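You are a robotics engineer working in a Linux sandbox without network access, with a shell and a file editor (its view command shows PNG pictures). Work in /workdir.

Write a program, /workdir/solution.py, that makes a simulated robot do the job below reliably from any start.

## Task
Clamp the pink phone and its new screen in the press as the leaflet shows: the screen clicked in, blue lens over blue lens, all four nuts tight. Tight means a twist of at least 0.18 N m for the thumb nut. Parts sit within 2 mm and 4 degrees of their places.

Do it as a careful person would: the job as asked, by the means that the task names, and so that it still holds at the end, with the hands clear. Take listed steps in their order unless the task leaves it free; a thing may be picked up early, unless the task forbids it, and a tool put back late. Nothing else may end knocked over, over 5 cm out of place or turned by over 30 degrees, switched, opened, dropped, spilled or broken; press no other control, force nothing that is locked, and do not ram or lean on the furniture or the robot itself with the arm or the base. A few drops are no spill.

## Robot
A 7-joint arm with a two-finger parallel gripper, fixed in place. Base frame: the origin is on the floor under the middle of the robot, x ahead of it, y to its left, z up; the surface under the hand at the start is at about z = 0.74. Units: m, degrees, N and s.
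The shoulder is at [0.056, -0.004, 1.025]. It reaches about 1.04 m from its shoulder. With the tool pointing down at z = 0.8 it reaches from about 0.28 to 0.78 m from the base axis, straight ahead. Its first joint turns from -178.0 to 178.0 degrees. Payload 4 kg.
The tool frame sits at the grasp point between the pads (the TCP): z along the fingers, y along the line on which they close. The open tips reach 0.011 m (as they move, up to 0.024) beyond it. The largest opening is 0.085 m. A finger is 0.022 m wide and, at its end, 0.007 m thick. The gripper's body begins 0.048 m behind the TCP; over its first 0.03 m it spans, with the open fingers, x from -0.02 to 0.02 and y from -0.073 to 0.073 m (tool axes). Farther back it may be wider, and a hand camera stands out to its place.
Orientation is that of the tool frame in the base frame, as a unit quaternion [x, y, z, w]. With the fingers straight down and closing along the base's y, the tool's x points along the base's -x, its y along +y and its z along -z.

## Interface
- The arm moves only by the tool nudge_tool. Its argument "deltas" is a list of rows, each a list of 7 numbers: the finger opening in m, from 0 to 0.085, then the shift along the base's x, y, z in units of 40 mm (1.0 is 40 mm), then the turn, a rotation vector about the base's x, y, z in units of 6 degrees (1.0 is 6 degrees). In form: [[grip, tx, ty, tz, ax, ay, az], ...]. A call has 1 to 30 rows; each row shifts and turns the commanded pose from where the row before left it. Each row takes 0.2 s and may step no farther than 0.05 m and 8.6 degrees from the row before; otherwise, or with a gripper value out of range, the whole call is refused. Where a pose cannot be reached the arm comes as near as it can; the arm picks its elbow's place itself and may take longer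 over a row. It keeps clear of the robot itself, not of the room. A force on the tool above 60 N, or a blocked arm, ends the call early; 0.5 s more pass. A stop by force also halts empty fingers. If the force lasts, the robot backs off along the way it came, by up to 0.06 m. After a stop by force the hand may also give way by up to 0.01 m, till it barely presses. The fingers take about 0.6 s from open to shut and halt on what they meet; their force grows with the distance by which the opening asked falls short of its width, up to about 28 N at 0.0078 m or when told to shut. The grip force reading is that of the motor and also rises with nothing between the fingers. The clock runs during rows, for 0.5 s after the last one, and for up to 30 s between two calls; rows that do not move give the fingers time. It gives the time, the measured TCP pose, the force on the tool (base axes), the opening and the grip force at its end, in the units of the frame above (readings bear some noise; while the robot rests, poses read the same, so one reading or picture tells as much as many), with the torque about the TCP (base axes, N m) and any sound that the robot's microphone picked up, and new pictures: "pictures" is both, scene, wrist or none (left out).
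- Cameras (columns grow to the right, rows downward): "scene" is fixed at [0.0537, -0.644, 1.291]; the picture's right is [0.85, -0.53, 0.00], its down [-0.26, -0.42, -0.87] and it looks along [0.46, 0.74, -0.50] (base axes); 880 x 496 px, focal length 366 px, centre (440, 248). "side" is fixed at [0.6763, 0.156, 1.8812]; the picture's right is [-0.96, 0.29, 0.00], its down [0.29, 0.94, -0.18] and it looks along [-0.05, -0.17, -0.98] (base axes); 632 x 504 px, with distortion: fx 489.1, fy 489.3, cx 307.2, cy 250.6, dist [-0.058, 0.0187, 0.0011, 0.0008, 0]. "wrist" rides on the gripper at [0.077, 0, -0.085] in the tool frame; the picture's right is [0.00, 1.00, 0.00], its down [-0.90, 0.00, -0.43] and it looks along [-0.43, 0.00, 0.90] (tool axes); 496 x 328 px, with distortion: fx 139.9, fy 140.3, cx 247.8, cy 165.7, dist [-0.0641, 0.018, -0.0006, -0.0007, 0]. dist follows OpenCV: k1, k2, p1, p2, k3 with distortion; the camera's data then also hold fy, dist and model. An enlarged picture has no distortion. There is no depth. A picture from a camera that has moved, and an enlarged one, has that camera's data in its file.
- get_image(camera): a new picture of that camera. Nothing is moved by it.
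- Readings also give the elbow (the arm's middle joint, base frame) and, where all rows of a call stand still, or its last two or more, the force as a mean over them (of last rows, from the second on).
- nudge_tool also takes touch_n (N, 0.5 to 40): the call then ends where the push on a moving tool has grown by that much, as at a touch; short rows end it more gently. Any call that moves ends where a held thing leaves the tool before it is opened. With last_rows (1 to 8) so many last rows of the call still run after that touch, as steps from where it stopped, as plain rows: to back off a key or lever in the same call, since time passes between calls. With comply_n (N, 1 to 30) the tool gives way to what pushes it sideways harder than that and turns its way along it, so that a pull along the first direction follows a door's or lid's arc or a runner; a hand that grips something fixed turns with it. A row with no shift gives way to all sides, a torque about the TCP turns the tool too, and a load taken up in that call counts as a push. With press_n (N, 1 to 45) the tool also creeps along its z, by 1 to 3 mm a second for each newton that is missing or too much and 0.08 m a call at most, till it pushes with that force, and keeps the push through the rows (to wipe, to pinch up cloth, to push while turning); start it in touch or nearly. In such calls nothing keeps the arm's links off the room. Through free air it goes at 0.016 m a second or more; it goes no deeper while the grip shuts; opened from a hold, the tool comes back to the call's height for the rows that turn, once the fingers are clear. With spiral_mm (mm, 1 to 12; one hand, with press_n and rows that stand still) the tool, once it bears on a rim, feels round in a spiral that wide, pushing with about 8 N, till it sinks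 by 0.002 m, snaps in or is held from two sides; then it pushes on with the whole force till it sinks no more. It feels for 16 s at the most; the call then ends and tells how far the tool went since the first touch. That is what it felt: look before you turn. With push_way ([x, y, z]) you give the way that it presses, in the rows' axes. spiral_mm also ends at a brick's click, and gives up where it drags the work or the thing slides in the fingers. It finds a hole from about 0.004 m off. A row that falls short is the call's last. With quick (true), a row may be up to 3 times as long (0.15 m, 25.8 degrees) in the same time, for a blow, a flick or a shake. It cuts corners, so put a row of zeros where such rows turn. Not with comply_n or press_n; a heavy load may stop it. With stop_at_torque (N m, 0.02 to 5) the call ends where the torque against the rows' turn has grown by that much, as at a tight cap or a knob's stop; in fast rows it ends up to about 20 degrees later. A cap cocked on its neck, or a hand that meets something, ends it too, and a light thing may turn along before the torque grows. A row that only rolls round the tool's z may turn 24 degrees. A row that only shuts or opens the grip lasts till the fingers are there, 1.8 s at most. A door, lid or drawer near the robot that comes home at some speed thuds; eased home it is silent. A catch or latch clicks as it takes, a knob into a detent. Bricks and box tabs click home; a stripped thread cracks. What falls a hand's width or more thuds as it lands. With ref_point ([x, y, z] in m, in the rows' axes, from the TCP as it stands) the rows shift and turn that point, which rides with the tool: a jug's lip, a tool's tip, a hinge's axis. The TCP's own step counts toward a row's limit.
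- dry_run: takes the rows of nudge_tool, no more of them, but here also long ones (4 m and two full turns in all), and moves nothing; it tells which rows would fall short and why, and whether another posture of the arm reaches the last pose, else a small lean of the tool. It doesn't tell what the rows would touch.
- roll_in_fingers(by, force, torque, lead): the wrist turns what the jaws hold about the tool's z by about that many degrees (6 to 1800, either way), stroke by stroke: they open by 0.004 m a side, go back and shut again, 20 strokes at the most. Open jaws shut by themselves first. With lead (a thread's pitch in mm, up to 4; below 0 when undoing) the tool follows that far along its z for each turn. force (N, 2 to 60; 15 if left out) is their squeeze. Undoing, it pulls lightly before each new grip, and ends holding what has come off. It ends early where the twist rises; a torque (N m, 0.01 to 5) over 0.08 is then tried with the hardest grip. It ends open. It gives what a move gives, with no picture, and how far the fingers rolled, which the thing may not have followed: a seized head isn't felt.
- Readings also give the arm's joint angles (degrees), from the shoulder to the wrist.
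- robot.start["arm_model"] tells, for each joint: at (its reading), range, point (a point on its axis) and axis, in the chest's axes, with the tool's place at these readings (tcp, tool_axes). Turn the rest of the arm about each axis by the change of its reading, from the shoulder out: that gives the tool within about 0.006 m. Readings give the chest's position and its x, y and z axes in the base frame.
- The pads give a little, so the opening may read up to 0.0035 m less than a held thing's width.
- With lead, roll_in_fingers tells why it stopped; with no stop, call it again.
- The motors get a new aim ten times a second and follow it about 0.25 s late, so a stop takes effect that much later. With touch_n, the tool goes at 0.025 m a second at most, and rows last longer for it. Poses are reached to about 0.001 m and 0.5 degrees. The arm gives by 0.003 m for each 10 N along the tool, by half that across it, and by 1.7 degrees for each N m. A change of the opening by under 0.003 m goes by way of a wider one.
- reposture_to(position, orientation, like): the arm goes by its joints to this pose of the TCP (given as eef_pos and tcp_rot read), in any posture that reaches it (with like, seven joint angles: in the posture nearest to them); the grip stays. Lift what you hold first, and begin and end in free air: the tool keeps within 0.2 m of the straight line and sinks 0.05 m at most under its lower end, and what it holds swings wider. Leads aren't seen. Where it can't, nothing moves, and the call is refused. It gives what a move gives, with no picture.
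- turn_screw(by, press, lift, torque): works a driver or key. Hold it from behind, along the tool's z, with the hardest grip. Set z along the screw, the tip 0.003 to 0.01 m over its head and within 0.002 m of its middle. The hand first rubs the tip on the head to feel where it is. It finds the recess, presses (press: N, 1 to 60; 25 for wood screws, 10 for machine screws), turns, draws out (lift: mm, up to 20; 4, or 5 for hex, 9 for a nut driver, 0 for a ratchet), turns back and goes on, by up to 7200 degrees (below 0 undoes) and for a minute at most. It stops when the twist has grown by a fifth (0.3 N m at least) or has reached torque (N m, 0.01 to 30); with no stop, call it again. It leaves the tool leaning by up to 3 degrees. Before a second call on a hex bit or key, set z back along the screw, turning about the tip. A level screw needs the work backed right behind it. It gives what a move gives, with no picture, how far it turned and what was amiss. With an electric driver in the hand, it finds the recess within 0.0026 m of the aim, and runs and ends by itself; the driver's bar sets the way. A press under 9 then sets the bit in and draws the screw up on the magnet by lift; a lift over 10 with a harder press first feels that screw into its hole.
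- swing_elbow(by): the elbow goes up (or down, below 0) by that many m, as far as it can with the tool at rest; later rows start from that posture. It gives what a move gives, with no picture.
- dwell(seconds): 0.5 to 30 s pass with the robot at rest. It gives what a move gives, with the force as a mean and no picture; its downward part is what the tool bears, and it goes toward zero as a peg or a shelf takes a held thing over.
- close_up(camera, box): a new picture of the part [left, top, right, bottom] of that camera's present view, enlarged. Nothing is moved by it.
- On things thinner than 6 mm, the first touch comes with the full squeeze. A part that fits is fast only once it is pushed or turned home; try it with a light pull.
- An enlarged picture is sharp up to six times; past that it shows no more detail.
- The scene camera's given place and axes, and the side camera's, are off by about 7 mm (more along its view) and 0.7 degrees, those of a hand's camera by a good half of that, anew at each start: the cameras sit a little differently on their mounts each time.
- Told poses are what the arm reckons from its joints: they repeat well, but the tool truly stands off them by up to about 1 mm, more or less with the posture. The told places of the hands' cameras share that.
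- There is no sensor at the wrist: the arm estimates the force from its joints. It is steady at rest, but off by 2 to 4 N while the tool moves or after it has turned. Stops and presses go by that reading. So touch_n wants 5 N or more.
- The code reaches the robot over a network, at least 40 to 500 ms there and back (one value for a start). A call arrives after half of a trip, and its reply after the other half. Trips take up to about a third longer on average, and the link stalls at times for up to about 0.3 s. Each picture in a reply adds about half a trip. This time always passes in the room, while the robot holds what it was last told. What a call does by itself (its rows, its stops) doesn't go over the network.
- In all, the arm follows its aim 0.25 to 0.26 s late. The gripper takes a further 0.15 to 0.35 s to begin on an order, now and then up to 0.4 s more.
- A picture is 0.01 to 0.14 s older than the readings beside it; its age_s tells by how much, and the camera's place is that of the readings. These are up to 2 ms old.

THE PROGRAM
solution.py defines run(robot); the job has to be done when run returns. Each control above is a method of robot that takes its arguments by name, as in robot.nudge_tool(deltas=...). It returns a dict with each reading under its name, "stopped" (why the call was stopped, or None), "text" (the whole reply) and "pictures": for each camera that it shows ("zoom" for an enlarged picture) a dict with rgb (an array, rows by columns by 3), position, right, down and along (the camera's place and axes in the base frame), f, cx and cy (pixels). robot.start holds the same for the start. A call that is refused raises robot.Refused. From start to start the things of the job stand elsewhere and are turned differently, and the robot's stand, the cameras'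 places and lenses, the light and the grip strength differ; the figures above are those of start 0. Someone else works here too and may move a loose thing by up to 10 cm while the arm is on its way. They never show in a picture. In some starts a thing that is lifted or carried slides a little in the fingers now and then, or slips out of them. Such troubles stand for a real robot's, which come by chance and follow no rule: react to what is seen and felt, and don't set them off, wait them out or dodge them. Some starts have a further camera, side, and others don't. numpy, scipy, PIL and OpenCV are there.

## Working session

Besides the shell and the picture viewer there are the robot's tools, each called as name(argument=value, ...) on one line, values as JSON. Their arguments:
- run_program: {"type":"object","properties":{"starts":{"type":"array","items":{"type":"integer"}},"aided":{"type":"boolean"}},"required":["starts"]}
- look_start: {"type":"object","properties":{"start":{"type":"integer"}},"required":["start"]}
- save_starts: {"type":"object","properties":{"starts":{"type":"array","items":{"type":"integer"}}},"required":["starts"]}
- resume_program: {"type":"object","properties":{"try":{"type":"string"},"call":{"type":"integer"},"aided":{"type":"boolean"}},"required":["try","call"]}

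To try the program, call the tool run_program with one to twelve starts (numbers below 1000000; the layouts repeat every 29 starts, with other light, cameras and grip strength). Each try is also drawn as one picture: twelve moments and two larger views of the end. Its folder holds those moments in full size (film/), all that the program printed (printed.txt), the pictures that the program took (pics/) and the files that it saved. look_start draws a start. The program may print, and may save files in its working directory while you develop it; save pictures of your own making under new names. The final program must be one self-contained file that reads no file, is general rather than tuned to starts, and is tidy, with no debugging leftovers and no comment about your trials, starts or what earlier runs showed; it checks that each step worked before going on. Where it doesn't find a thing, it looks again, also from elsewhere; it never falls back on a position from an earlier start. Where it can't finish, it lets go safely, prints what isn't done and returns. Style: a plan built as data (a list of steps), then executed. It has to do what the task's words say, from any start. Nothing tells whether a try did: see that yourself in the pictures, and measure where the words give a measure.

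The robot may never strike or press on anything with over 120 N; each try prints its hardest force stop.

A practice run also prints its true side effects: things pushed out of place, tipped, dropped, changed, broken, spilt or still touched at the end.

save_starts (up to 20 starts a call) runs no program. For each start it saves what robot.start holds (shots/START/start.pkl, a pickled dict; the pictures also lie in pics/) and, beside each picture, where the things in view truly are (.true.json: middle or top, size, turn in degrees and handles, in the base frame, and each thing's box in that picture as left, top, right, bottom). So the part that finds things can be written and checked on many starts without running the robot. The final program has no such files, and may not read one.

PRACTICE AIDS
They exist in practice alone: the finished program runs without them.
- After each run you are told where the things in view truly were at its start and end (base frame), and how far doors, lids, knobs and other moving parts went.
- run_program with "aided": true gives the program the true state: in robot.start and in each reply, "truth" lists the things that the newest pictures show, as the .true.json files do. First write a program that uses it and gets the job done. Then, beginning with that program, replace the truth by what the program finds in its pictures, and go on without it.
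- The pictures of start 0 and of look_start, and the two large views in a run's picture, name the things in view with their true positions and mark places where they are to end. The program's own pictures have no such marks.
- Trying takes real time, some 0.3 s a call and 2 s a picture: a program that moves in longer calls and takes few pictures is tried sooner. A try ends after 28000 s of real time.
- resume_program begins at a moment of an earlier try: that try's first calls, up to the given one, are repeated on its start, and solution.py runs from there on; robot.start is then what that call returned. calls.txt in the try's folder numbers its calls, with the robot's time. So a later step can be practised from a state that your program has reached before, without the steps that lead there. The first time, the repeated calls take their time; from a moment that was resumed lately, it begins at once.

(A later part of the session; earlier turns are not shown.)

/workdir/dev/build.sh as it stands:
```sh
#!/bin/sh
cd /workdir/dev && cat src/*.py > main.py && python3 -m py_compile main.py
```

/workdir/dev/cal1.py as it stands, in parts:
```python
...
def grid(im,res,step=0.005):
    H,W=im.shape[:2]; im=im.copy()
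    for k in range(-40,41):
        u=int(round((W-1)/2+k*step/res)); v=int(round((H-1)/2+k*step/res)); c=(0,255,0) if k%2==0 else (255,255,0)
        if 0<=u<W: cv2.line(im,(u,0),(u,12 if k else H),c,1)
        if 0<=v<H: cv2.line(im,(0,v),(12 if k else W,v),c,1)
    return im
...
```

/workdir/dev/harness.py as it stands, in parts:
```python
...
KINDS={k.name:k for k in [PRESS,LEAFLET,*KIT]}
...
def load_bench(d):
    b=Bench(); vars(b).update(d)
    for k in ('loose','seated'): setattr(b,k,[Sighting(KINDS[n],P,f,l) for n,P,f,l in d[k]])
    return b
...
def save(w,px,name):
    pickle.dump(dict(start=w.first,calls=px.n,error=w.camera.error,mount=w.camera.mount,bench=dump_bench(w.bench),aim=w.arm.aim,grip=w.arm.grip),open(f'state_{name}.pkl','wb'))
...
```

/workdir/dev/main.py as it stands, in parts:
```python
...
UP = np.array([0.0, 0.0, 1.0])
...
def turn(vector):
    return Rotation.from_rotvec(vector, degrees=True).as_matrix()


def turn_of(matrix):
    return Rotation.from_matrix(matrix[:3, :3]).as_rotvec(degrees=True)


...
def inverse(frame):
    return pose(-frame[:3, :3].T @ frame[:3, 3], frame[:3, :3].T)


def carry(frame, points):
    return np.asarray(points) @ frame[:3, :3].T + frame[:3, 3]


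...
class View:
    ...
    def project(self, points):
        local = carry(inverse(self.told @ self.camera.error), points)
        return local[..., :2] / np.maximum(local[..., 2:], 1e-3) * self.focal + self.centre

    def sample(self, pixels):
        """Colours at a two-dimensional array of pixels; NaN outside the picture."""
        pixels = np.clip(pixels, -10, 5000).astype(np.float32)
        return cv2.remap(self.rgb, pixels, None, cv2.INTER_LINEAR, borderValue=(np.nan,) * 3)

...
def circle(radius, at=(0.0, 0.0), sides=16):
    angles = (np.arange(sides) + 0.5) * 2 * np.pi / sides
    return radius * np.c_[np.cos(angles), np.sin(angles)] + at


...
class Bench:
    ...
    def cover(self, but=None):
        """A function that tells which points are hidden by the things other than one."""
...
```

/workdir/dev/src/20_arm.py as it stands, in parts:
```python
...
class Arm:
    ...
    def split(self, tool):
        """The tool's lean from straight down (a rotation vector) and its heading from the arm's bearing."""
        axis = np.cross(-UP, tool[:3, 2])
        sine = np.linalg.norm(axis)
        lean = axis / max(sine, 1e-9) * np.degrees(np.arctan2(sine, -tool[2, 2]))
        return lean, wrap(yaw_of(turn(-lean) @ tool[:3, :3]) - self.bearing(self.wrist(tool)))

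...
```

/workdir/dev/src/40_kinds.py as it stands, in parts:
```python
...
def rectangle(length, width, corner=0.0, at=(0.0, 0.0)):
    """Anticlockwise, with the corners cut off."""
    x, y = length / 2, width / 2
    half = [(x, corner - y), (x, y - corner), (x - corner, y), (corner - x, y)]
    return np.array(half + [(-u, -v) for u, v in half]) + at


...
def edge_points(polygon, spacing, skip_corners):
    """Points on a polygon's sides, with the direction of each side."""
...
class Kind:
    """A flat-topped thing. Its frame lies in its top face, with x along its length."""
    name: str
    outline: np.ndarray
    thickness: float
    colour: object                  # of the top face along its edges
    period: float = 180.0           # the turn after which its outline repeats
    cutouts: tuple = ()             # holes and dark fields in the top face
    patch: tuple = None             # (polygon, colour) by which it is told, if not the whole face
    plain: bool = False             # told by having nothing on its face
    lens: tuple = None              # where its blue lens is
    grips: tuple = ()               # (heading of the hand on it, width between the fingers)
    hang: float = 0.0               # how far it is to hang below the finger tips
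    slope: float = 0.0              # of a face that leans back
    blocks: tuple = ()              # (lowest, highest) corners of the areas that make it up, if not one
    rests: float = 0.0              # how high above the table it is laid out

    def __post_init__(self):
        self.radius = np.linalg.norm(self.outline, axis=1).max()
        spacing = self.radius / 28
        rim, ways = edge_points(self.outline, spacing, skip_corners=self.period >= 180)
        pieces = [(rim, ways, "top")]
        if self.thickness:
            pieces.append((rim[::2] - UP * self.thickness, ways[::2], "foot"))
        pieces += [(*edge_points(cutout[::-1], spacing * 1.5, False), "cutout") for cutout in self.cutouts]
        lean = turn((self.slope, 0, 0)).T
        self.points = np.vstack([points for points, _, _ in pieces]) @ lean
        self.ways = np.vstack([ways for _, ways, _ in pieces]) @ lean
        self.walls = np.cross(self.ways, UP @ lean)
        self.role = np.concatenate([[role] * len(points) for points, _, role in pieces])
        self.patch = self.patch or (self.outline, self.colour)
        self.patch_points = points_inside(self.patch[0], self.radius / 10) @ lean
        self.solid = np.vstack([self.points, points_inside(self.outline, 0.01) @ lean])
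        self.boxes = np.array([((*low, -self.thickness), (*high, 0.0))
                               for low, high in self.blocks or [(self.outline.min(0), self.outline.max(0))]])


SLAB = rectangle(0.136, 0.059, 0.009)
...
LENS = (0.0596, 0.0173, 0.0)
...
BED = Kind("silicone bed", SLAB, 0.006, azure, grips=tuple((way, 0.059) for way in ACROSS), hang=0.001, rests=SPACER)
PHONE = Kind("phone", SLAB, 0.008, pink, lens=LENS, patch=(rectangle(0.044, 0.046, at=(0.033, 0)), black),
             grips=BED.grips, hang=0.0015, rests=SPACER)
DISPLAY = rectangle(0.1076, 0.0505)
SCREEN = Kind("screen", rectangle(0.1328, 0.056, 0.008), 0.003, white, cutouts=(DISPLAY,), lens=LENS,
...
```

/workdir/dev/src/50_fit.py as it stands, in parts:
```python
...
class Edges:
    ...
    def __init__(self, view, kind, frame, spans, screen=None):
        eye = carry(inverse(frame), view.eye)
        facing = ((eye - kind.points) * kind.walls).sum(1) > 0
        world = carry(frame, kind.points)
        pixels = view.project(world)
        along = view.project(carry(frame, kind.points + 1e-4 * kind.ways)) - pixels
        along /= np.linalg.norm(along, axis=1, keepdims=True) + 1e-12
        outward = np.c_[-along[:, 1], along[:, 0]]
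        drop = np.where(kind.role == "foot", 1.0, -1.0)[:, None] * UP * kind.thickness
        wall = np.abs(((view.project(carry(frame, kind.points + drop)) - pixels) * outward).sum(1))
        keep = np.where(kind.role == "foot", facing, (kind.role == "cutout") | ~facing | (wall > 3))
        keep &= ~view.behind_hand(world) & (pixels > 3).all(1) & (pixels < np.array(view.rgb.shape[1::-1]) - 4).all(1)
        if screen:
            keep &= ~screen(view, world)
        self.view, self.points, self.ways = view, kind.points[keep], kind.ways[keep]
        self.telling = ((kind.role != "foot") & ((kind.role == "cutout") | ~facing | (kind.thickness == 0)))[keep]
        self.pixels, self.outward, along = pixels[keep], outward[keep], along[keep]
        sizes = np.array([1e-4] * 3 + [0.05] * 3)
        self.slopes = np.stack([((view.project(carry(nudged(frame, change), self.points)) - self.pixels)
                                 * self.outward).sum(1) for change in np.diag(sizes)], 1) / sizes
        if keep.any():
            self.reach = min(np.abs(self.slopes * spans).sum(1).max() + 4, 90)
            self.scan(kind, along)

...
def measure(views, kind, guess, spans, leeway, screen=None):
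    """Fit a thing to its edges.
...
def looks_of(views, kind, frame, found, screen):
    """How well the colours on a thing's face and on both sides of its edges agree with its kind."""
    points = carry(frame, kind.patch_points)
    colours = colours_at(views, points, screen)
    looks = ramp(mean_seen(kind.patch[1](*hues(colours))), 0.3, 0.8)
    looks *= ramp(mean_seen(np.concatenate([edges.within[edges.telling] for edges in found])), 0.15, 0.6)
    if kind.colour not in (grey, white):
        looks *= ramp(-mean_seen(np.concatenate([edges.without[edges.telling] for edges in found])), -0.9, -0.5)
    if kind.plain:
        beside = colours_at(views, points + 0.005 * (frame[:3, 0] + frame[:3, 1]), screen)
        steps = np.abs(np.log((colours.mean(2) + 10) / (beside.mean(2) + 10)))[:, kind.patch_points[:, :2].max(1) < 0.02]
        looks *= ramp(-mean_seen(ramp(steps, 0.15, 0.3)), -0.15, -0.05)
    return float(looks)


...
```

```bash
cd /workdir; sed -n '/== 3/,$p' runs/008_start0/trace.txt | cut -c1-220; tail -3 runs/008_start0/calls.txt; ls runs/008_start0/pics | grep png | tail -18
```

```text
== 3 lay in the bed
117 nudge_tool {'deltas': 1} t=188.8 p=[0.6395, 0.0488, 0.8202] F=[0.4, 1.4, -1.0] w=0.0737 j=[7, 48, 5, 75, -5, 56, -1]  
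118 nudge_tool {'deltas': 16} t=192.6 p=[0.4785, 0.1436, 0.8202] F=[0.7, -1.5, -0.6] w=0.0737 j=[3, 37, -23, 105, 21, 42, 69]  
119 nudge_tool {'deltas': 1} t=193.4 p=[0.4782, 0.144, 0.8015] F=[-1.6, -1.4, 0.9] w=0.0737 j=[4, 39, -22, 105, 22, 39, 68]  
120 close_up {'camera': 'wrist', 'box': [132, 88, 362, 240]}
   measure#14 inspect silicone bed fit=1.00 looks=1.00 d=[ 2.9  0.4 -0.2] r=[-0.   -0.04 -0.03]
121 nudge_tool {'deltas': 1} t=194.7 p=[0.4777, 0.147, 0.7851] F=[-1.0, -1.3, 2.0] w=0.0737 j=[5, 41, -21, 106, 23, 37, 66]  
122 nudge_tool {'deltas': 4, 'touch_n': 10} t=196.1 p=[0.4774, 0.1469, 0.7707] F=[-0.7, 1.5, -3.1] w=0.0737 j=[6, 43, -20, 106, 24, 35, 66]  
123 nudge_tool {'deltas': 1} t=196.9 p=[0.4779, 0.1454, 0.7707] F=[-0.5, -0.5, -0.5] w=0.0737 j=[5, 43, -20, 107, 24, 35, 66]  
124 nudge_tool {'deltas': 1} t=197.7 p=[0.4784, 0.1459, 0.7708] F=[0.4, 0.8, -2.6] w=0.0737 j=[6, 42, -20, 106, 24, 35, 65]  
125 nudge_tool {'deltas': 1} t=198.7 p=[0.4779, 0.1458, 0.7699] F=[0.2, 0.4, -2.4] w=0.0737 j=[6, 43, -20, 106, 24, 35, 66]  
126 nudge_tool {'deltas': 1} t=199.5 p=[0.4781, 0.1459, 0.7702] F=[-0.9, 1.2, -2.5] w=0.0737 j=[6, 43, -20, 106, 24, 35, 66]  
127 nudge_tool {'deltas': 1} t=200.3 p=[0.4774, 0.1452, 0.7711] F=[-1.4, 0.9, -2.6] w=0.0737 j=[5, 42, -20, 107, 24, 35, 66]  
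128 nudge_tool {'deltas': 1} t=201.2 p=[0.4781, 0.1463, 0.7697] F=[-0.2, -0.2, -3.3] w=0.0737 j=[6, 43, -20, 106, 24, 35, 66]  
129 nudge_tool {'deltas': 3} t=203.3 p=[0.4781, 0.1463, 0.77] F=[1.0, 1.1, -5.1] w=0.0589 j=[6, 43, -20, 106, 24, 36, 66]  {'mean force': [0.56, 1.12, -4.49]}
130 nudge_tool {'deltas': 4} t=204.7 p=[0.4778, 0.1457, 0.8005] F=[-0.6, -1.3, -5.5] w=0.0589 j=[4, 40, -22, 105, 22, 40, 67]  
131 nudge_tool {'deltas': 3} t=206.0 p=[0.4776, 0.1459, 0.8556] F=[-1.0, 0.2, -3.6] w=0.0589 j=[2, 34, -25, 102, 19, 48, 70]  
132 nudge_tool {'deltas': 27} t=212.0 p=[0.6401, -0.0292, 0.8553] F=[-1.5, 2.2, -4.3] w=0.0589 j=[11, 48, 27, 73, -21, 64, -72]  
133 nudge_tool {'deltas': 1} t=212.8 p=[0.6398, -0.0289, 0.8455] F=[0.4, 0.1, -4.6] w=0.0589 j=[11, 48, 26, 74, -22, 62, -72]  
134 nudge_tool {'deltas': 1} t=213.7 p=[0.6396, -0.029, 0.8456] F=[0.3, 1.1, -3.9] w=0.0589 j=[11, 48, 26, 74, -22, 62, -72]  {'mean force': [0.56, 1.11, -4.18]}
135 close_up {'camera': 'wrist', 'box': [86, 45, 408, 258]}
   measure#15 look_in_hand silicone bed fit=0.99 looks=1.00 d=[-0.9 -0.1  0.3] r=[-0.02  0.17  0.13]
   measure#16 look_in_hand press fit=1.00 looks=1.00 d=[-0.2  0.1  0.1] r=[-0.   -0.   -0.01]
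136 nudge_tool {'deltas': 5} t=215.6 p=[0.6405, -0.03, 0.8005] F=[-0.4, 0.3, -2.1] w=0.0589 j=[11, 52, 26, 76, -24, 58, -70]  
137 close_up {'camera': 'wrist', 'box': [69, 23, 426, 259]}
   measure#17 look_in_hand silicone bed fit=0.99 looks=1.00 d=[0.  0.2 0.7] r=[-0.01  0.08  0.12]
   measure#18 look_in_hand press fit=0.99 looks=1.00 d=[-0.1  0.   0.3] r=[-0.   -0.01  0.02]
138 nudge_tool {'deltas': 1} t=216.7 p=[0.6396, -0.0309, 0.8] F=[0.8, 2.6, -1.6] w=0.0589 j=[10, 52, 26, 76, -24, 57, -70]  
139 nudge_tool {'deltas': 1} t=217.5 p=[0.6408, -0.0314, 0.7988] F=[-1.0, 1.1, -1.6] w=0.0589 j=[10, 52, 26, 76, -24, 57, -70]  
140 nudge_tool {'deltas': 1} t=218.3 p=[0.6402, -0.0299, 0.7986] F=[0.3, 0.0, -2.9] w=0.0589 j=[10, 52, 26, 76, -24, 57, -70]  
141 nudge_tool {'deltas': 1} t=219.1 p=[0.6398, -0.0311, 0.7997] F=[-0.9, 2.4, -3.6] w=0.0589 j=[10, 52, 26, 76, -24, 57, -70]  
142 nudge_tool {'deltas': 1} t=220.0 p=[0.6398, -0.0307, 0.7983] F=[0.2, 1.1, -4.5] w=0.0589 j=[10, 52, 26, 76, -24, 57, -70]  
143 nudge_tool {'deltas': 1} t=220.8 p=[0.6402, -0.0308, 0.7992] F=[-1.0, -1.0, -3.9] w=0.0589 j=[10, 52, 26, 76, -24, 57, -70]  
144 nudge_tool {'deltas': 15, 'touch_n': 6} t=222.1 p=[0.6404, -0.0307, 0.7969] F=[-0.2, 1.5, -0.8] w=0.0589 j=[10, 52, 26, 76, -24, 57, -70] stopped in row 4: the force on the tool changed by as much a 
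145 nudge_tool {'deltas': 2, 'press_n': 12, 'spiral_mm': 3} t=225.2 p=[0.6404, -0.0312, 0.7731] F=[0.1, 0.8, 1.0] w=0.0589 j=[10, 54, 25, 77, -25, 54, -69] stopped in row 2: it sank and bears again, or is held from t {'m
146 nudge_tool {'deltas': 3} t=226.9 p=[0.6407, -0.0311, 0.7731] F=[1.1, -0.4, 0.9] w=0.0691 j=[10, 54, 25, 76, -25, 54, -69]  {'mean force': [0.69, -0.08, 1.38]}
147 nudge_tool {'deltas': 4} t=228.3 p=[0.6406, -0.0314, 0.8083] F=[0.8, 1.9, -1.3] w=0.0691 j=[10, 52, 26, 75, -24, 58, -70]  
148 close_up {'camera': 'wrist', 'box': [143, 95, 352, 233]}
   measure#19 inspect silicone bed fit=1.00 looks=1.00 d=[ 0.1  0.8 -0.3] r=[ 0.08  0.48 -0.18]
== 4 lay in the phone
149 nudge_tool {'deltas': 3} t=229.8 p=[0.6411, -0.0309, 0.8553] F=[-0.8, 0.7, 0.8] w=0.0732 j=[11, 48, 27, 73, -22, 64, -71]  
150 nudge_tool {'deltas': 8} t=232.0 p=[0.565, 0.1686, 0.8552] F=[1.6, -0.3, -0.5] w=0.0732 j=[32, 42, 24, 84, -18, 58, -78]  
151 nudge_tool {'deltas': 3} t=233.3 p=[0.5654, 0.1682, 0.8022] F=[1.3, 2.4, 0.2] w=0.0732 j=[31, 46, 22, 87, -20, 51, -76]  
152 close_up {'camera': 'wrist', 'box': [131, 86, 362, 239]}
   measure#20 inspect phone fit=1.00 looks=0.97 d=[-3.  -1.7  2.2] r=[-0.01 -0.04 -0.12]
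153 nudge_tool {'deltas': 1} t=234.4 p=[0.5628, 0.1711, 0.7875] F=[1.1, 0.4, -0.1] w=0.0732 j=[31, 48, 21, 88, -21, 49, -76]  
154 nudge_tool {'deltas': 5, 'touch_n': 10} t=236.0 p=[0.5628, 0.1718, 0.7717] F=[1.1, 2.8, 2.6] w=0.0732 j=[31, 49, 21, 88, -22, 47, -75]  
155 nudge_tool {'deltas': 1} t=236.8 p=[0.5621, 0.1707, 0.7716] F=[0.8, 2.6, 1.9] w=0.0732 j=[31, 49, 21, 88, -22, 47, -75]  
156 nudge_tool {'deltas': 1} t=237.6 p=[0.5629, 0.1703, 0.7721] F=[-2.2, 1.2, 2.1] w=0.0732 j=[31, 49, 21, 88, -22, 47, -75]  
157 nudge_tool {'deltas': 1} t=238.5 p=[0.562, 0.1707, 0.7719] F=[0.5, 2.8, 0.7] w=0.0732 j=[31, 49, 21, 89, -22, 46, -76]  
158 nudge_tool {'deltas': 1} t=239.3 p=[0.5634, 0.171, 0.7722] F=[-0.8, 2.0, 0.4] w=0.0732 j=[31, 49, 21, 88, -22, 47, -76]  
159 nudge_tool {'deltas': 1} t=240.1 p=[0.5629, 0.1709, 0.7726] F=[-0.1, 2.7, 2.1] w=0.0732 j=[31, 49, 21, 89, -22, 47, -76]  
160 nudge_tool {'deltas': 1} t=240.9 p=[0.5615, 0.1713, 0.7716] F=[-0.5, 1.1, 2.2] w=0.0732 j=[31, 49, 21, 89, -22, 46, -75]  
161 nudge_tool {'deltas': 3} t=242.5 p=[0.5615, 0.1714, 0.7717] F=[-0.3, 2.2, 2.8] w=0.0591 j=[31, 49, 21, 89, -22, 46, -75]  {'mean force': [-0.59, 1.62, 2.53]}
162 nudge_tool {'deltas': 4} t=244.0 p=[0.5624, 0.1714, 0.8025] F=[-1.9, -0.5, 1.3] w=0.0591 j=[32, 46, 22, 88, -20, 50, -76]  
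163 nudge_tool {'deltas': 3} t=245.2 p=[0.5617, 0.1712, 0.8545] F=[-0.2, 1.5, -1.3] w=0.0591 j=[32, 42, 24, 85, -18, 57, -78]  
164 nudge_tool {'deltas': 8} t=247.4 p=[0.6392, -0.0293, 0.854] F=[-1.7, 2.0, 3.1] w=0.0591 j=[11, 48, 27, 73, -22, 64, -72]  
165 nudge_tool {'deltas': 1} t=248.2 p=[0.6385, -0.0285, 0.8452] F=[-1.8, 1.9, 0.5] w=0.0591 j=[11, 48, 26, 74, -22, 63, -72]  
166 nudge_tool {'deltas': 1} t=249.1 p=[0.6384, -0.0286, 0.8456] F=[-1.8, 2.7, 1.0] w=0.0591 j=[11, 48, 26, 74, -22, 63, -72]  {'mean force': [-1.29, 2.49, 1.26]}
167 close_up {'camera': 'wrist', 'box': [83, 44, 408, 259]}
   measure#21 look_in_hand phone fit=0.91 looks=1.00 d=[ 0.3 -0.  -1.6] r=[-0.04  0.17 -0.03]
   measure#22 look_in_hand press fit=1.00 looks=1.00 d=[-0.   0.1  0.1] r=[-0.   -0.    0.02]
168 nudge_tool {'deltas': 5} t=251.0 p=[0.639, -0.0285, 0.8031] F=[0.4, 2.7, 2.4] w=0.0591 j=[10, 52, 25, 76, -23, 58, -71]  
169 close_up {'camera': 'wrist', 'box': [68, 22, 424, 257]}
   measure#23 look_in_hand phone fit=0.86 looks=1.00 d=[0.5 0.5 0.5] r=[-0.01  0.23  0.1 ]
   measure#24 look_in_hand press fit=0.96 looks=1.00 d=[0.2 0.1 0.1] r=[-0.   -0.    0.01]
170 nudge_tool {'deltas': 1} t=252.3 p=[0.6386, -0.0284, 0.8014] F=[0.0, 0.9, 1.8] w=0.0591 j=[10, 52, 25, 76, -23, 57, -71]  
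171 nudge_tool {'deltas': 1} t=253.1 p=[0.6409, -0.0285, 0.8015] F=[-1.4, 3.3, 1.4] w=0.0591 j=[10, 52, 25, 76, -23, 57, -71]  
172 nudge_tool {'deltas': 1} t=254.1 p=[0.6392, -0.0288, 0.8014] F=[0.3, 0.4, 1.9] w=0.0591 j=[10, 52, 25, 76, -23, 57, -71]  
173 nudge_tool {'deltas': 1} t=254.9 p=[0.6392, -0.0287, 0.8014] F=[-0.2, 0.3, 0.9] w=0.0591 j=[10, 52, 25, 76, -23, 57, -71]  
174 nudge_tool {'deltas': 1} t=255.7 p=[0.6398, -0.0277, 0.8006] F=[-0.1, 0.9, 0.9] w=0.0591 j=[10, 52, 25, 76, -23, 57, -70]  
175 nudge_tool {'deltas': 1} t=256.6 p=[0.64, -0.0293, 0.8015] F=[-0.5, 1.1, 0.4] w=0.0591 j=[10, 52, 25, 76, -23, 57, -70]  
176 nudge_tool {'deltas': 12, 'touch_n': 6} t=259.6 p=[0.6402, -0.0289, 0.7805] F=[-0.6, 1.2, 3.5] w=0.0591 j=[10, 53, 24, 77, -24, 54, -70]  
177 nudge_tool {'deltas': 3} t=261.2 p=[0.6397, -0.0291, 0.7785] F=[-0.5, 1.5, -0.1] w=0.0697 j=[10, 53, 24, 77, -24, 54, -70]  {'mean force': [-0.31, 0.71, 1.53]}
178 nudge_tool {'deltas': 4} t=262.6 p=[0.6398, -0.0291, 0.8144] F=[-0.7, 0.1, -0.4] w=0.0697 j=[10, 50, 25, 76, -23, 58, -71]  
179 close_up {'camera': 'wrist', 'box': [140, 91, 353, 232]}
   measure#25 inspect phone fit=0.99 looks=1.00 d=[ 1.  -0.1  1.7] r=[-0.31  0.16 -0.15]
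177 261.2 s nudge_tool
178 262.6 s nudge_tool
179 262.8 s close_up
040_zoom.png
052_zoom.png
070_zoom.png
072_zoom.png
084_zoom.png
089_zoom.png
108_zoom.png
125_zoom.png
127_zoom.png
138_zoom.png
142_zoom.png
159_zoom.png
162_zoom.png
174_zoom.png
178_zoom.png
194_zoom.png
196_zoom.png
207_zoom.png
```

View /workdir/runs/008_start0/film.png

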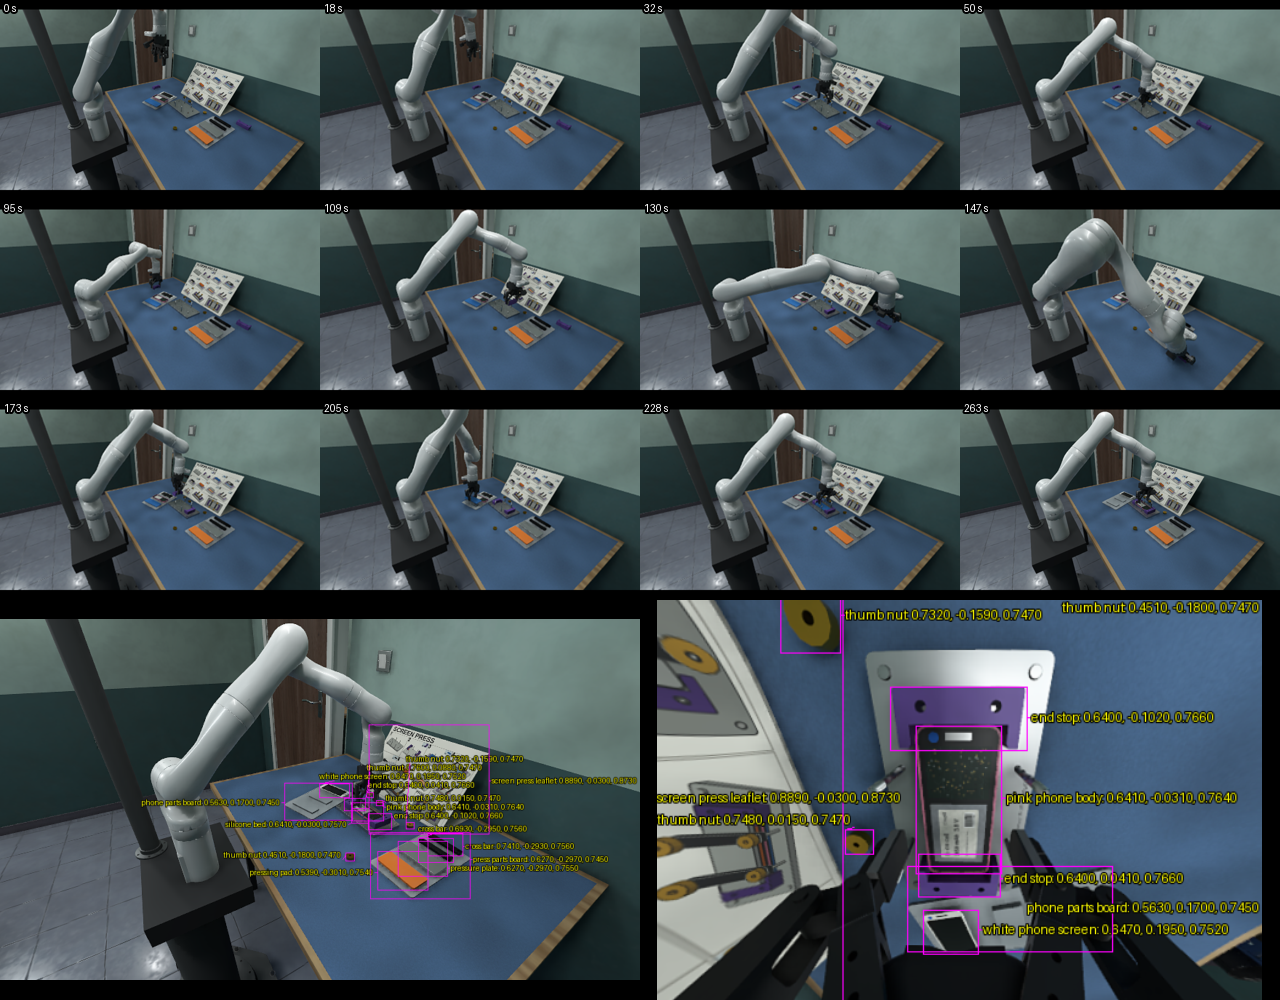

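```bash
cd /workdir/dev; cat > show.py <<'EOF'
"""show.py OUT SCALE NCOLS file.pkl[:x0,y0,x1,y1] ... : fitted outlines over the pictures"""
import sys,pickle
from harness import *
from PIL import Image
def load(f):
    m=pickle.load(open(f,'rb'))
    for v in m['views']: v.rgb=v.rgb.astype(np.float32)
    m['K']=KINDS[m['kind']]; m['B']=load_bench(m['bench']); return m
def draw(v,items,sc,box=None,gain=1.0):
    h,w=v.rgb.shape[:2]; x0,y0,x1,y1=box or (0,0,w,h)
    im=cv2.resize(np.clip(v.rgb[y0:y1,x0:x1]*gain,0,255).astype(np.uint8),None,fx=sc,fy=sc,interpolation=cv2.INTER_CUBIC)
    for pts,col in items:
        for p in (v.project(pts)-(x0,y0)+0.5)*sc-0.5: cv2.circle(im,tuple(int(c) for c in np.rint(p*4)),4,col,-1,cv2.LINE_AA,2)
    return im
def sheet(ims,nc,out):
    H=max(i.shape[0] for i in ims); W=max(i.shape[1] for i in ims); M=np.zeros((H*((len(ims)-1)//nc+1),W*nc,3),np.uint8)
    for i,im in enumerate(ims): M[i//nc*H:i//nc*H+im.shape[0],i%nc*W:i%nc*W+im.shape[1]]=im
    Image.fromarray(M).save(out)
if __name__=='__main__':
    out,sc,nc=sys.argv[1],float(sys.argv[2]),int(sys.argv[3]); ims=[]
    for a in sys.argv[4:]:
        f,_,b=a.partition(':'); m=load(f); K=m['K']; v=m['views'][0]
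        ims.append(draw(v,[(carry(m['pose'],K.points[K.role!='foot']),(0,255,0))],sc,tuple(map(int,b.split(','))) if b else None,min(2.5,max(1,100/v.rgb.mean()))))
    sheet(ims,nc,out)
EOF
python3 show.py /tmp/m.png 2.6 3 ../runs/008_start0/m020.pkl:140,0,360,324 ../runs/008_start0/m023.pkl:140,0,360,324 ../runs/008_start0/m025.pkl:140,0,360,324
```

```text
(no output)
```

View /tmp/m.png

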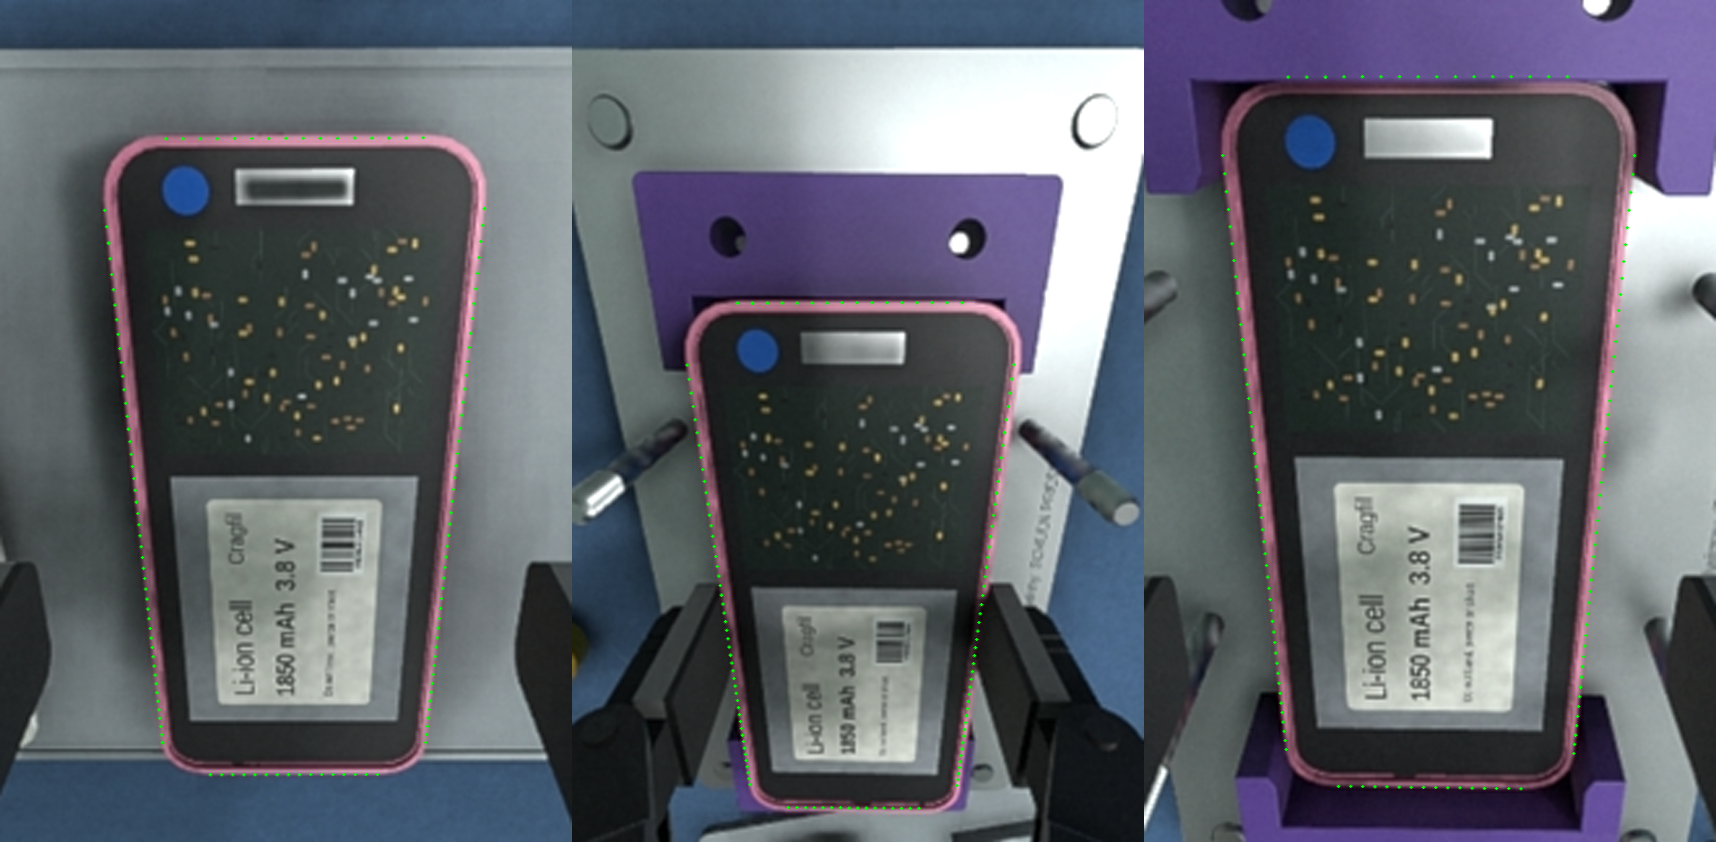

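```bash
cd /workdir/dev; cat > /tmp/t.py <<'EOF'
import sys; sys.path.insert(0,'/workdir/dev')
from show import *
import matplotlib; matplotlib.use('Agg'); import matplotlib.pyplot as plt
fig,ax=plt.subplots(3,3,figsize=(18,11))
for r,n in enumerate((20,23,25)):
    m=load(f'/workdir/runs/008_start0/m0{n}.pkl'); v=m['views'][0]; P=m['pose']
    print(n,np.round(P[:3,3],4),np.round(turn_of(P),2),'eye',mm(carry(inverse(P),v.eye)))
    def prof(a,b,off):
        t=np.linspace(0,1,600)[:,None]; c=np.mean([v.sample(v.project(carry(P,a+t*(b-a)+o*off))[None])[0] for o in np.linspace(-1,1,9)],0); return (a+t*(b-a))*1e3,c
    for c,(a,b,off,k) in enumerate([((0.04,-0.034,0),(0.04,0.034,0),(0.004,0,0),1),((-0.025,-0.034,0),(-0.025,0.034,0),(0.002,0,0),1),((-0.072,-0.0145,0),(0.072,-0.0145,0),(0,0.001,0),0)]):
        x,col=prof(np.array(a),np.array(b),np.array(off))
        for j,cc in enumerate('rgb'): ax[r,c].plot(x[:,k],col[:,j],cc,lw=0.8)
        ax[r,c].grid(); ax[r,c].minorticks_on(); ax[r,c].grid(which='minor',alpha=.3)
plt.tight_layout(); plt.savefig('/tmp/m.png',dpi=90)
EOF
python3 /tmp/t.py
```

```text
Traceback (most recent call last):
  File "/tmp/t.py", line 3, in <module>
    import matplotlib; matplotlib.use('Agg'); import matplotlib.pyplot as plt
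    ^^^^^^^^^^^^^^^^^
ModuleNotFoundError: No module named 'matplotlib'
```

View /tmp/m.png

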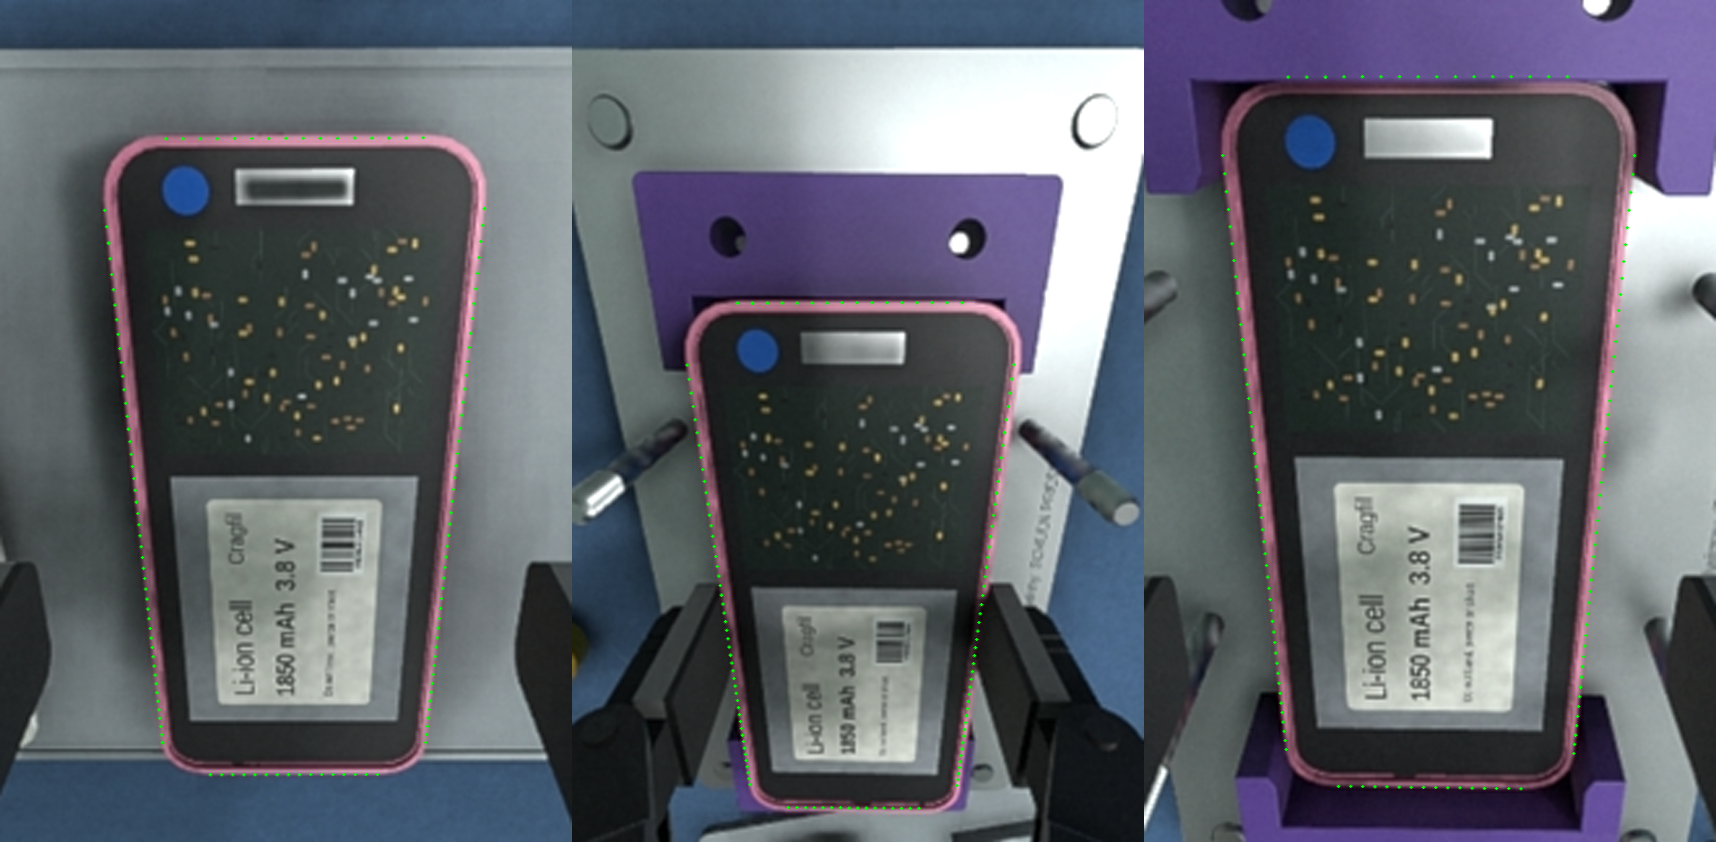

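```bash
cd /workdir/dev; cat > prof.py <<'EOF'
from show import *
from scipy.signal import find_peaks
def edges(v,P,a,b,off,k,z=0,thr=6):
    a,b,off=np.array(a,float),np.array(b,float),np.array(off,float); n=int(np.linalg.norm(b-a)/5e-5)
    t=np.linspace(0,1,n)[:,None]; pts=a+t*(b-a)+UP*z
    c=np.nan_to_num(np.mean([v.sample(v.project(carry(P,pts+o*off))[None])[0] for o in np.linspace(-1,1,11)],0))
    g=gaussian_filter1d(c,3,axis=0,order=1)*20; e=np.linalg.norm(g,axis=1); pk=find_peaks(e,height=thr*5,prominence=thr*2)[0]
    return ' '.join(f"{pts[i,k]*1e3:.2f}({'+' if g[i].sum()>0 else '-'}{e[i]:.0f})" for i in pk)
EOF
cat > /tmp/t.py <<'EOF'
import sys; sys.path.insert(0,'/workdir/dev')
from prof import *
for n in (20,21,23,25):
    m=load(f'/workdir/runs/008_start0/m0{n}.pkl'); v=m['views'][0]; P=m['pose']
    print(n,np.round(P[:3,3],4),np.round(turn_of(P),2),'eye',mm(carry(inverse(P),v.eye)))
    print('  y@50',edges(v,P,(0.052,-0.033,0),(0.052,0.033,0),(0.001,0,0),1))
    print('  y@-4',edges(v,P,(-0.0045,-0.033,0),(-0.0045,0.033,0),(0.001,0,0),1))
    print('  y@-35',edges(v,P,(-0.035,-0.033,0),(-0.035,-0.012,0),(0.003,0,0),1),'|',edges(v,P,(-0.035,0.012,0),(-0.035,0.033,0),(0.003,0,0),1))
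    print('  x',edges(v,P,(-0.072,-0.0185,0),(0.005,-0.0185,0),(0,0.001,0),0),'|',edges(v,P,(0.055,-0.0185,0),(0.072,-0.0185,0),(0,0.001,0),0))
EOF
python3 /tmp/t.py
```

```text
20 [0.5625 0.1709 0.7597] [ -0.04  -0.03 -73.83] eye [ 75.8   0.9 118.4]
  y@50 -29.50(+133) -28.40(-215) -27.45(-163) -19.59(+133) -18.79(-153) -17.94(+50) -16.04(+54) -14.84(-82) -3.58(+84) -2.73(-92) 5.03(+34) 15.79(+74) 17.34(-81) 27.45(+205) 29.50(-215)
  y@-4 -29.45(+87) -28.40(-119) -27.45(-108) -22.89(+145) -16.44(+143) -12.98(-116) -12.43(+59) -11.48(-141) -5.38(+164) -4.38(-47) 0.08(-91) 2.08(+50) 3.58(+47) 9.58(-62) 11.53(-30) 12.13(+70) 16.54(-99) 22.69(-99) 27.60(+136) 29.60(-100)
  y@-35 -29.54(+72) -27.39(-87) -22.78(+135) -16.36(+152) | 12.20(+32) 16.46(-130) 22.88(-120) 27.54(+142) 29.49(-79)
  x -68.00(+108) -66.35(-169) -64.65(+49) -63.89(-53) -50.94(+134) | 66.87(+267) 68.38(-159)
21 [ 0.6392 -0.0296  0.8321] [  0.08   0.25 -89.97] eye [70.8 -1.7 89.4]
  y@50 -30.60(-135) -29.50(-139) -28.40(-145) -20.44(+120) -19.54(-140) -18.64(+51) -15.64(-43) -4.08(+68) -3.18(-72) 15.49(+78) 16.84(-92) 27.30(+141) 28.40(+56) 29.45(-49) 32.70(-127)
  y@-4 -28.55(-40) -23.59(+72) -17.29(+95) -14.54(+31) -13.89(-82) -12.83(+50) -12.18(-92) -5.98(+109) -4.83(-37) 3.08(+35) 9.28(-59) 11.53(+51) 16.09(-93) 22.34(-70) 27.35(+100) 28.50(-47)
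  y@-35 -29.59(-86) -28.49(-107) -23.68(+137) -17.31(+127) | 16.06(-89) 22.42(-101) 27.14(+104) 29.29(-46)
  x -70.25(+36) -69.10(-99) -66.85(+70) -65.85(-67) -53.19(+97) | 66.57(+244) 68.18(-270) 69.33(+128)
23 [ 0.6398 -0.03    0.7899] [  0.06   0.37 -89.86] eye [70.7 -1.9 89.3]
  y@50 -30.70(-97) -29.60(-121) -28.40(-121) -20.34(+126) -19.64(-123) -18.39(+48) -15.89(-40) -3.98(+49) -3.28(-56) 15.54(+80) 16.94(-82) 27.20(+141) 28.45(+49) 29.50(-84)
  y@-4 -28.45(-46) -23.54(+75) -17.29(+75) -13.69(-42) -12.38(-35) -5.73(+74) 9.48(-35) 11.58(+50) 15.94(-84) 22.64(-69) 27.15(+85) 28.35(-57)
  y@-35 -31.65(-101) -30.29(+147) -29.19(-130) -23.43(+132) -17.11(+120) | 15.96(-97) 22.63(-94) 27.39(+94) 29.64(-142) 32.45(+64)
  x -68.10(-98) -65.85(-36) -53.19(+101) | 66.57(+274) 68.18(-304) 68.98(+92)
25 [ 0.6404 -0.031   0.7686] [  0.16   0.29 -89.97] eye [ 69.6  -2.8 121.6]
  y@50 -29.50(-191) -28.45(-108) -27.55(-143) -19.59(+116) -18.84(-130) -17.84(+42) -3.48(+49) -2.88(-55) 15.79(+61) 17.24(-70) 27.50(+172) 29.50(-134)
  y@-4 -29.45(+34) -28.50(-77) -27.60(-132) -22.69(+167) -16.34(+134) -13.03(-116) -12.13(+98) -11.63(-116) -5.28(+134) -4.33(-39) 2.53(-32) 3.53(+58) 9.83(-99) 12.18(+100) 16.34(-131) 22.79(-146) 27.45(+181) 29.40(-125)
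  y@-35 -29.39(+74) -28.19(-119) -27.44(-122) -22.73(+156) -16.36(+137) | 16.31(-111) 22.73(-117) 27.39(+105) 29.39(-73)
  x -67.80(+86) -66.30(-61) -65.45(+48) -63.99(-64) -51.69(+106) | 65.86(+174) 67.27(-67) 67.83(+62)
```

```bash
cd /workdir/dev; python3 - <<'EOF'
s=open('src/40_kinds.py').read()
s=s.replace('''    patch: tuple = None ''','''    marks: tuple = ()               # (polygon, depth) of what shows in a recess
    patch: tuple = None ''')
s=s.replace('''        lean = turn((self.slope, 0, 0)).T
''','''        for polygon, depth in self.marks:
            points, ways = edge_points(polygon, spacing, True)
            pieces.append((points - UP * depth, ways, "mark"))
        lean = turn((self.slope, 0, 0)).T
''')
s=s.replace('''PHONE = Kind("phone", SLAB, 0.008, pink, lens=LENS, patch=(rectangle(0.044, 0.046, at=(0.033, 0)), black),
''','''PHONE = Kind("phone", SLAB, 0.008, pink, lens=LENS, patch=(rectangle(0.044, 0.046, at=(0.033, 0)), black),
             marks=((rectangle(0.1334, 0.0564, 0.009), 0.003), (rectangle(0.062, 0.0467, at=(-0.023, 0)), 0.003)),
''')
open('src/40_kinds.py','w').write(s)
s=open('src/50_fit.py').read()
s=s.replace('''        keep = np.where(kind.role == "foot", facing, (kind.role == "cutout") | ~facing | (wall > 3))
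''','''        keep = np.where(kind.role == "foot", facing, (kind.role != "top") | ~facing | (wall > 3))
''')
s=s.replace('''        self.telling = ((kind.role != "foot") & ((kind.role == "cutout") | ~facing | (kind.thickness == 0)))[keep]
''','''        self.telling = np.where(kind.role == "top", ~facing | (kind.thickness == 0), kind.role != "foot")[keep]
        self.tinted = self.telling & (kind.role[keep] != "mark")
''')
s=s.replace("edges.within[edges.telling]","edges.within[edges.tinted]").replace("edges.without[edges.telling]","edges.without[edges.tinted]")
open('src/50_fit.py','w').write(s)
EOF
./build.sh; cat > /tmp/t.py <<'EOF'
import sys; sys.path.insert(0,'/workdir/dev')
from prof import *
for n in (20,21,23,25):
    m=load(f'/workdir/runs/008_start0/m0{n}.pkl'); v=m['views'][0]; B=m['B']
    me=[p for p in B.loose if p.kind is PHONE][0]
    s=measure([v],PHONE,m['guess'],m['spans'],m['leeway'],B.cover(me)); P=s.pose
    print(n,np.round(P[:3,3],4),np.round(turn_of(P),2),'eye',mm(carry(inverse(P),v.eye)),round(s.fit,2),round(s.looks,2))
    for z in (0,-0.003):
        print(' ',z,' y@-35',edges(v,P,(-0.035,-0.033,0),(-0.035,-0.019,0),(0.003,0,0),1,z),'|',edges(v,P,(-0.035,0.019,0),(-0.035,0.033,0),(0.003,0,0),1,z))
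        print(' ',z,' x',edges(v,P,(-0.072,-0.0195,0),(0.015,-0.0195,0),(0,0.001,0),0,z),'|',edges(v,P,(0.064,-0.0185,0),(0.072,-0.0185,0),(0,0.001,0),0,z))
EOF
python3 /tmp/t.py
```

```text
20 [0.5625 0.1709 0.7598] [  0.02   0.08 -73.84] eye [ 75.6   0.9 118.5] 0.85 0.97
  0  y@-35 -29.54(+73) -27.33(-88) -22.71(+136) | 22.86(-120) 27.53(+140) 29.44(-77)
  0  x -67.90(+106) -66.19(-167) -64.34(+52) -63.59(-53) -50.73(+126) 10.49(-158) | 66.89(+268) 68.41(-159)
  -0.003  y@-35 -30.29(+73) -28.78(-90) -23.32(+141) | 23.42(-117) 28.23(+147) 30.19(-98)
  -0.003  x -71.45(+105) -69.70(-163) -67.95(+48) -67.14(-51) -53.88(+126) 8.84(-157) | 66.68(+265) 68.25(-157)
21 [ 0.6386 -0.0294  0.8339] [  0.04   0.27 -89.94] eye [71.  -1.2 87.5] 0.91 1.0
  0  y@-35 -29.59(+44) -28.33(-89) -27.28(-114) -22.66(+142) | 22.56(-110) 27.08(+105) 29.34(-57)
  0  x -67.34(+33) -66.14(-107) -63.94(+73) -62.84(-66) -50.53(+102) 10.29(-99) | 66.84(+254) 68.41(-201) 69.52(+39)
  -0.003  y@-35 -29.34(-84) -28.28(-104) -23.37(+130) | 23.37(-97) 28.13(+96) 30.39(-39)
  -0.003  x -70.80(-102) -68.50(+72) -67.39(-66) -54.73(+97) 8.24(-94) | 66.68(+243) 68.35(-239) 69.47(+90)
23 [ 0.6393 -0.0299  0.7916] [  0.07   0.43 -89.94] eye [70.7 -1.3 87.7] 0.83 1.0
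  0  y@-35 -30.69(-96) -29.44(+156) -28.13(-109) -22.56(+138) | 22.56(-100) 27.28(+105) 29.44(-140) 32.35(+58)
  0  x -65.24(-108) -50.58(+104) 10.29(-108) | 66.73(+287) 68.30(-309) 69.16(+85)
  -0.003  y@-35 -31.49(-85) -30.14(+123) -29.09(-125) -23.27(+123) | 23.42(-92) 28.43(+91) 30.59(-137) 32.45(+61)
  -0.003  x -69.75(-103) -54.83(+100) 8.24(-101) | 66.63(+275) 68.25(-304) 69.11(+89)
25 [ 0.6405 -0.0307  0.7686] [  0.37   0.43 -89.96] eye [ 69.4  -2.7 121.9] 0.96 1.0
  0  y@-35 -29.39(+75) -28.18(-119) -27.43(-122) -22.71(+157) | 22.66(-118) 27.33(+105) 29.39(-74)
  0  x -67.34(+87) -65.84(-59) -65.04(+46) -63.54(-62) -51.33(+110) 9.44(-144) | 66.08(+175) 67.44(-66) 68.05(+62)
  -0.003  y@-35 -30.04(+69) -28.89(-123) -28.03(-118) -23.22(+147) | 23.37(-112) 28.13(+108) 30.14(-67)
  -0.003  x -70.70(+85) -69.15(-60) -68.35(+45) -66.84(-60) -54.33(+106) 7.94(-140) | 65.97(+173) 67.39(-64) 68.00(+59)
```

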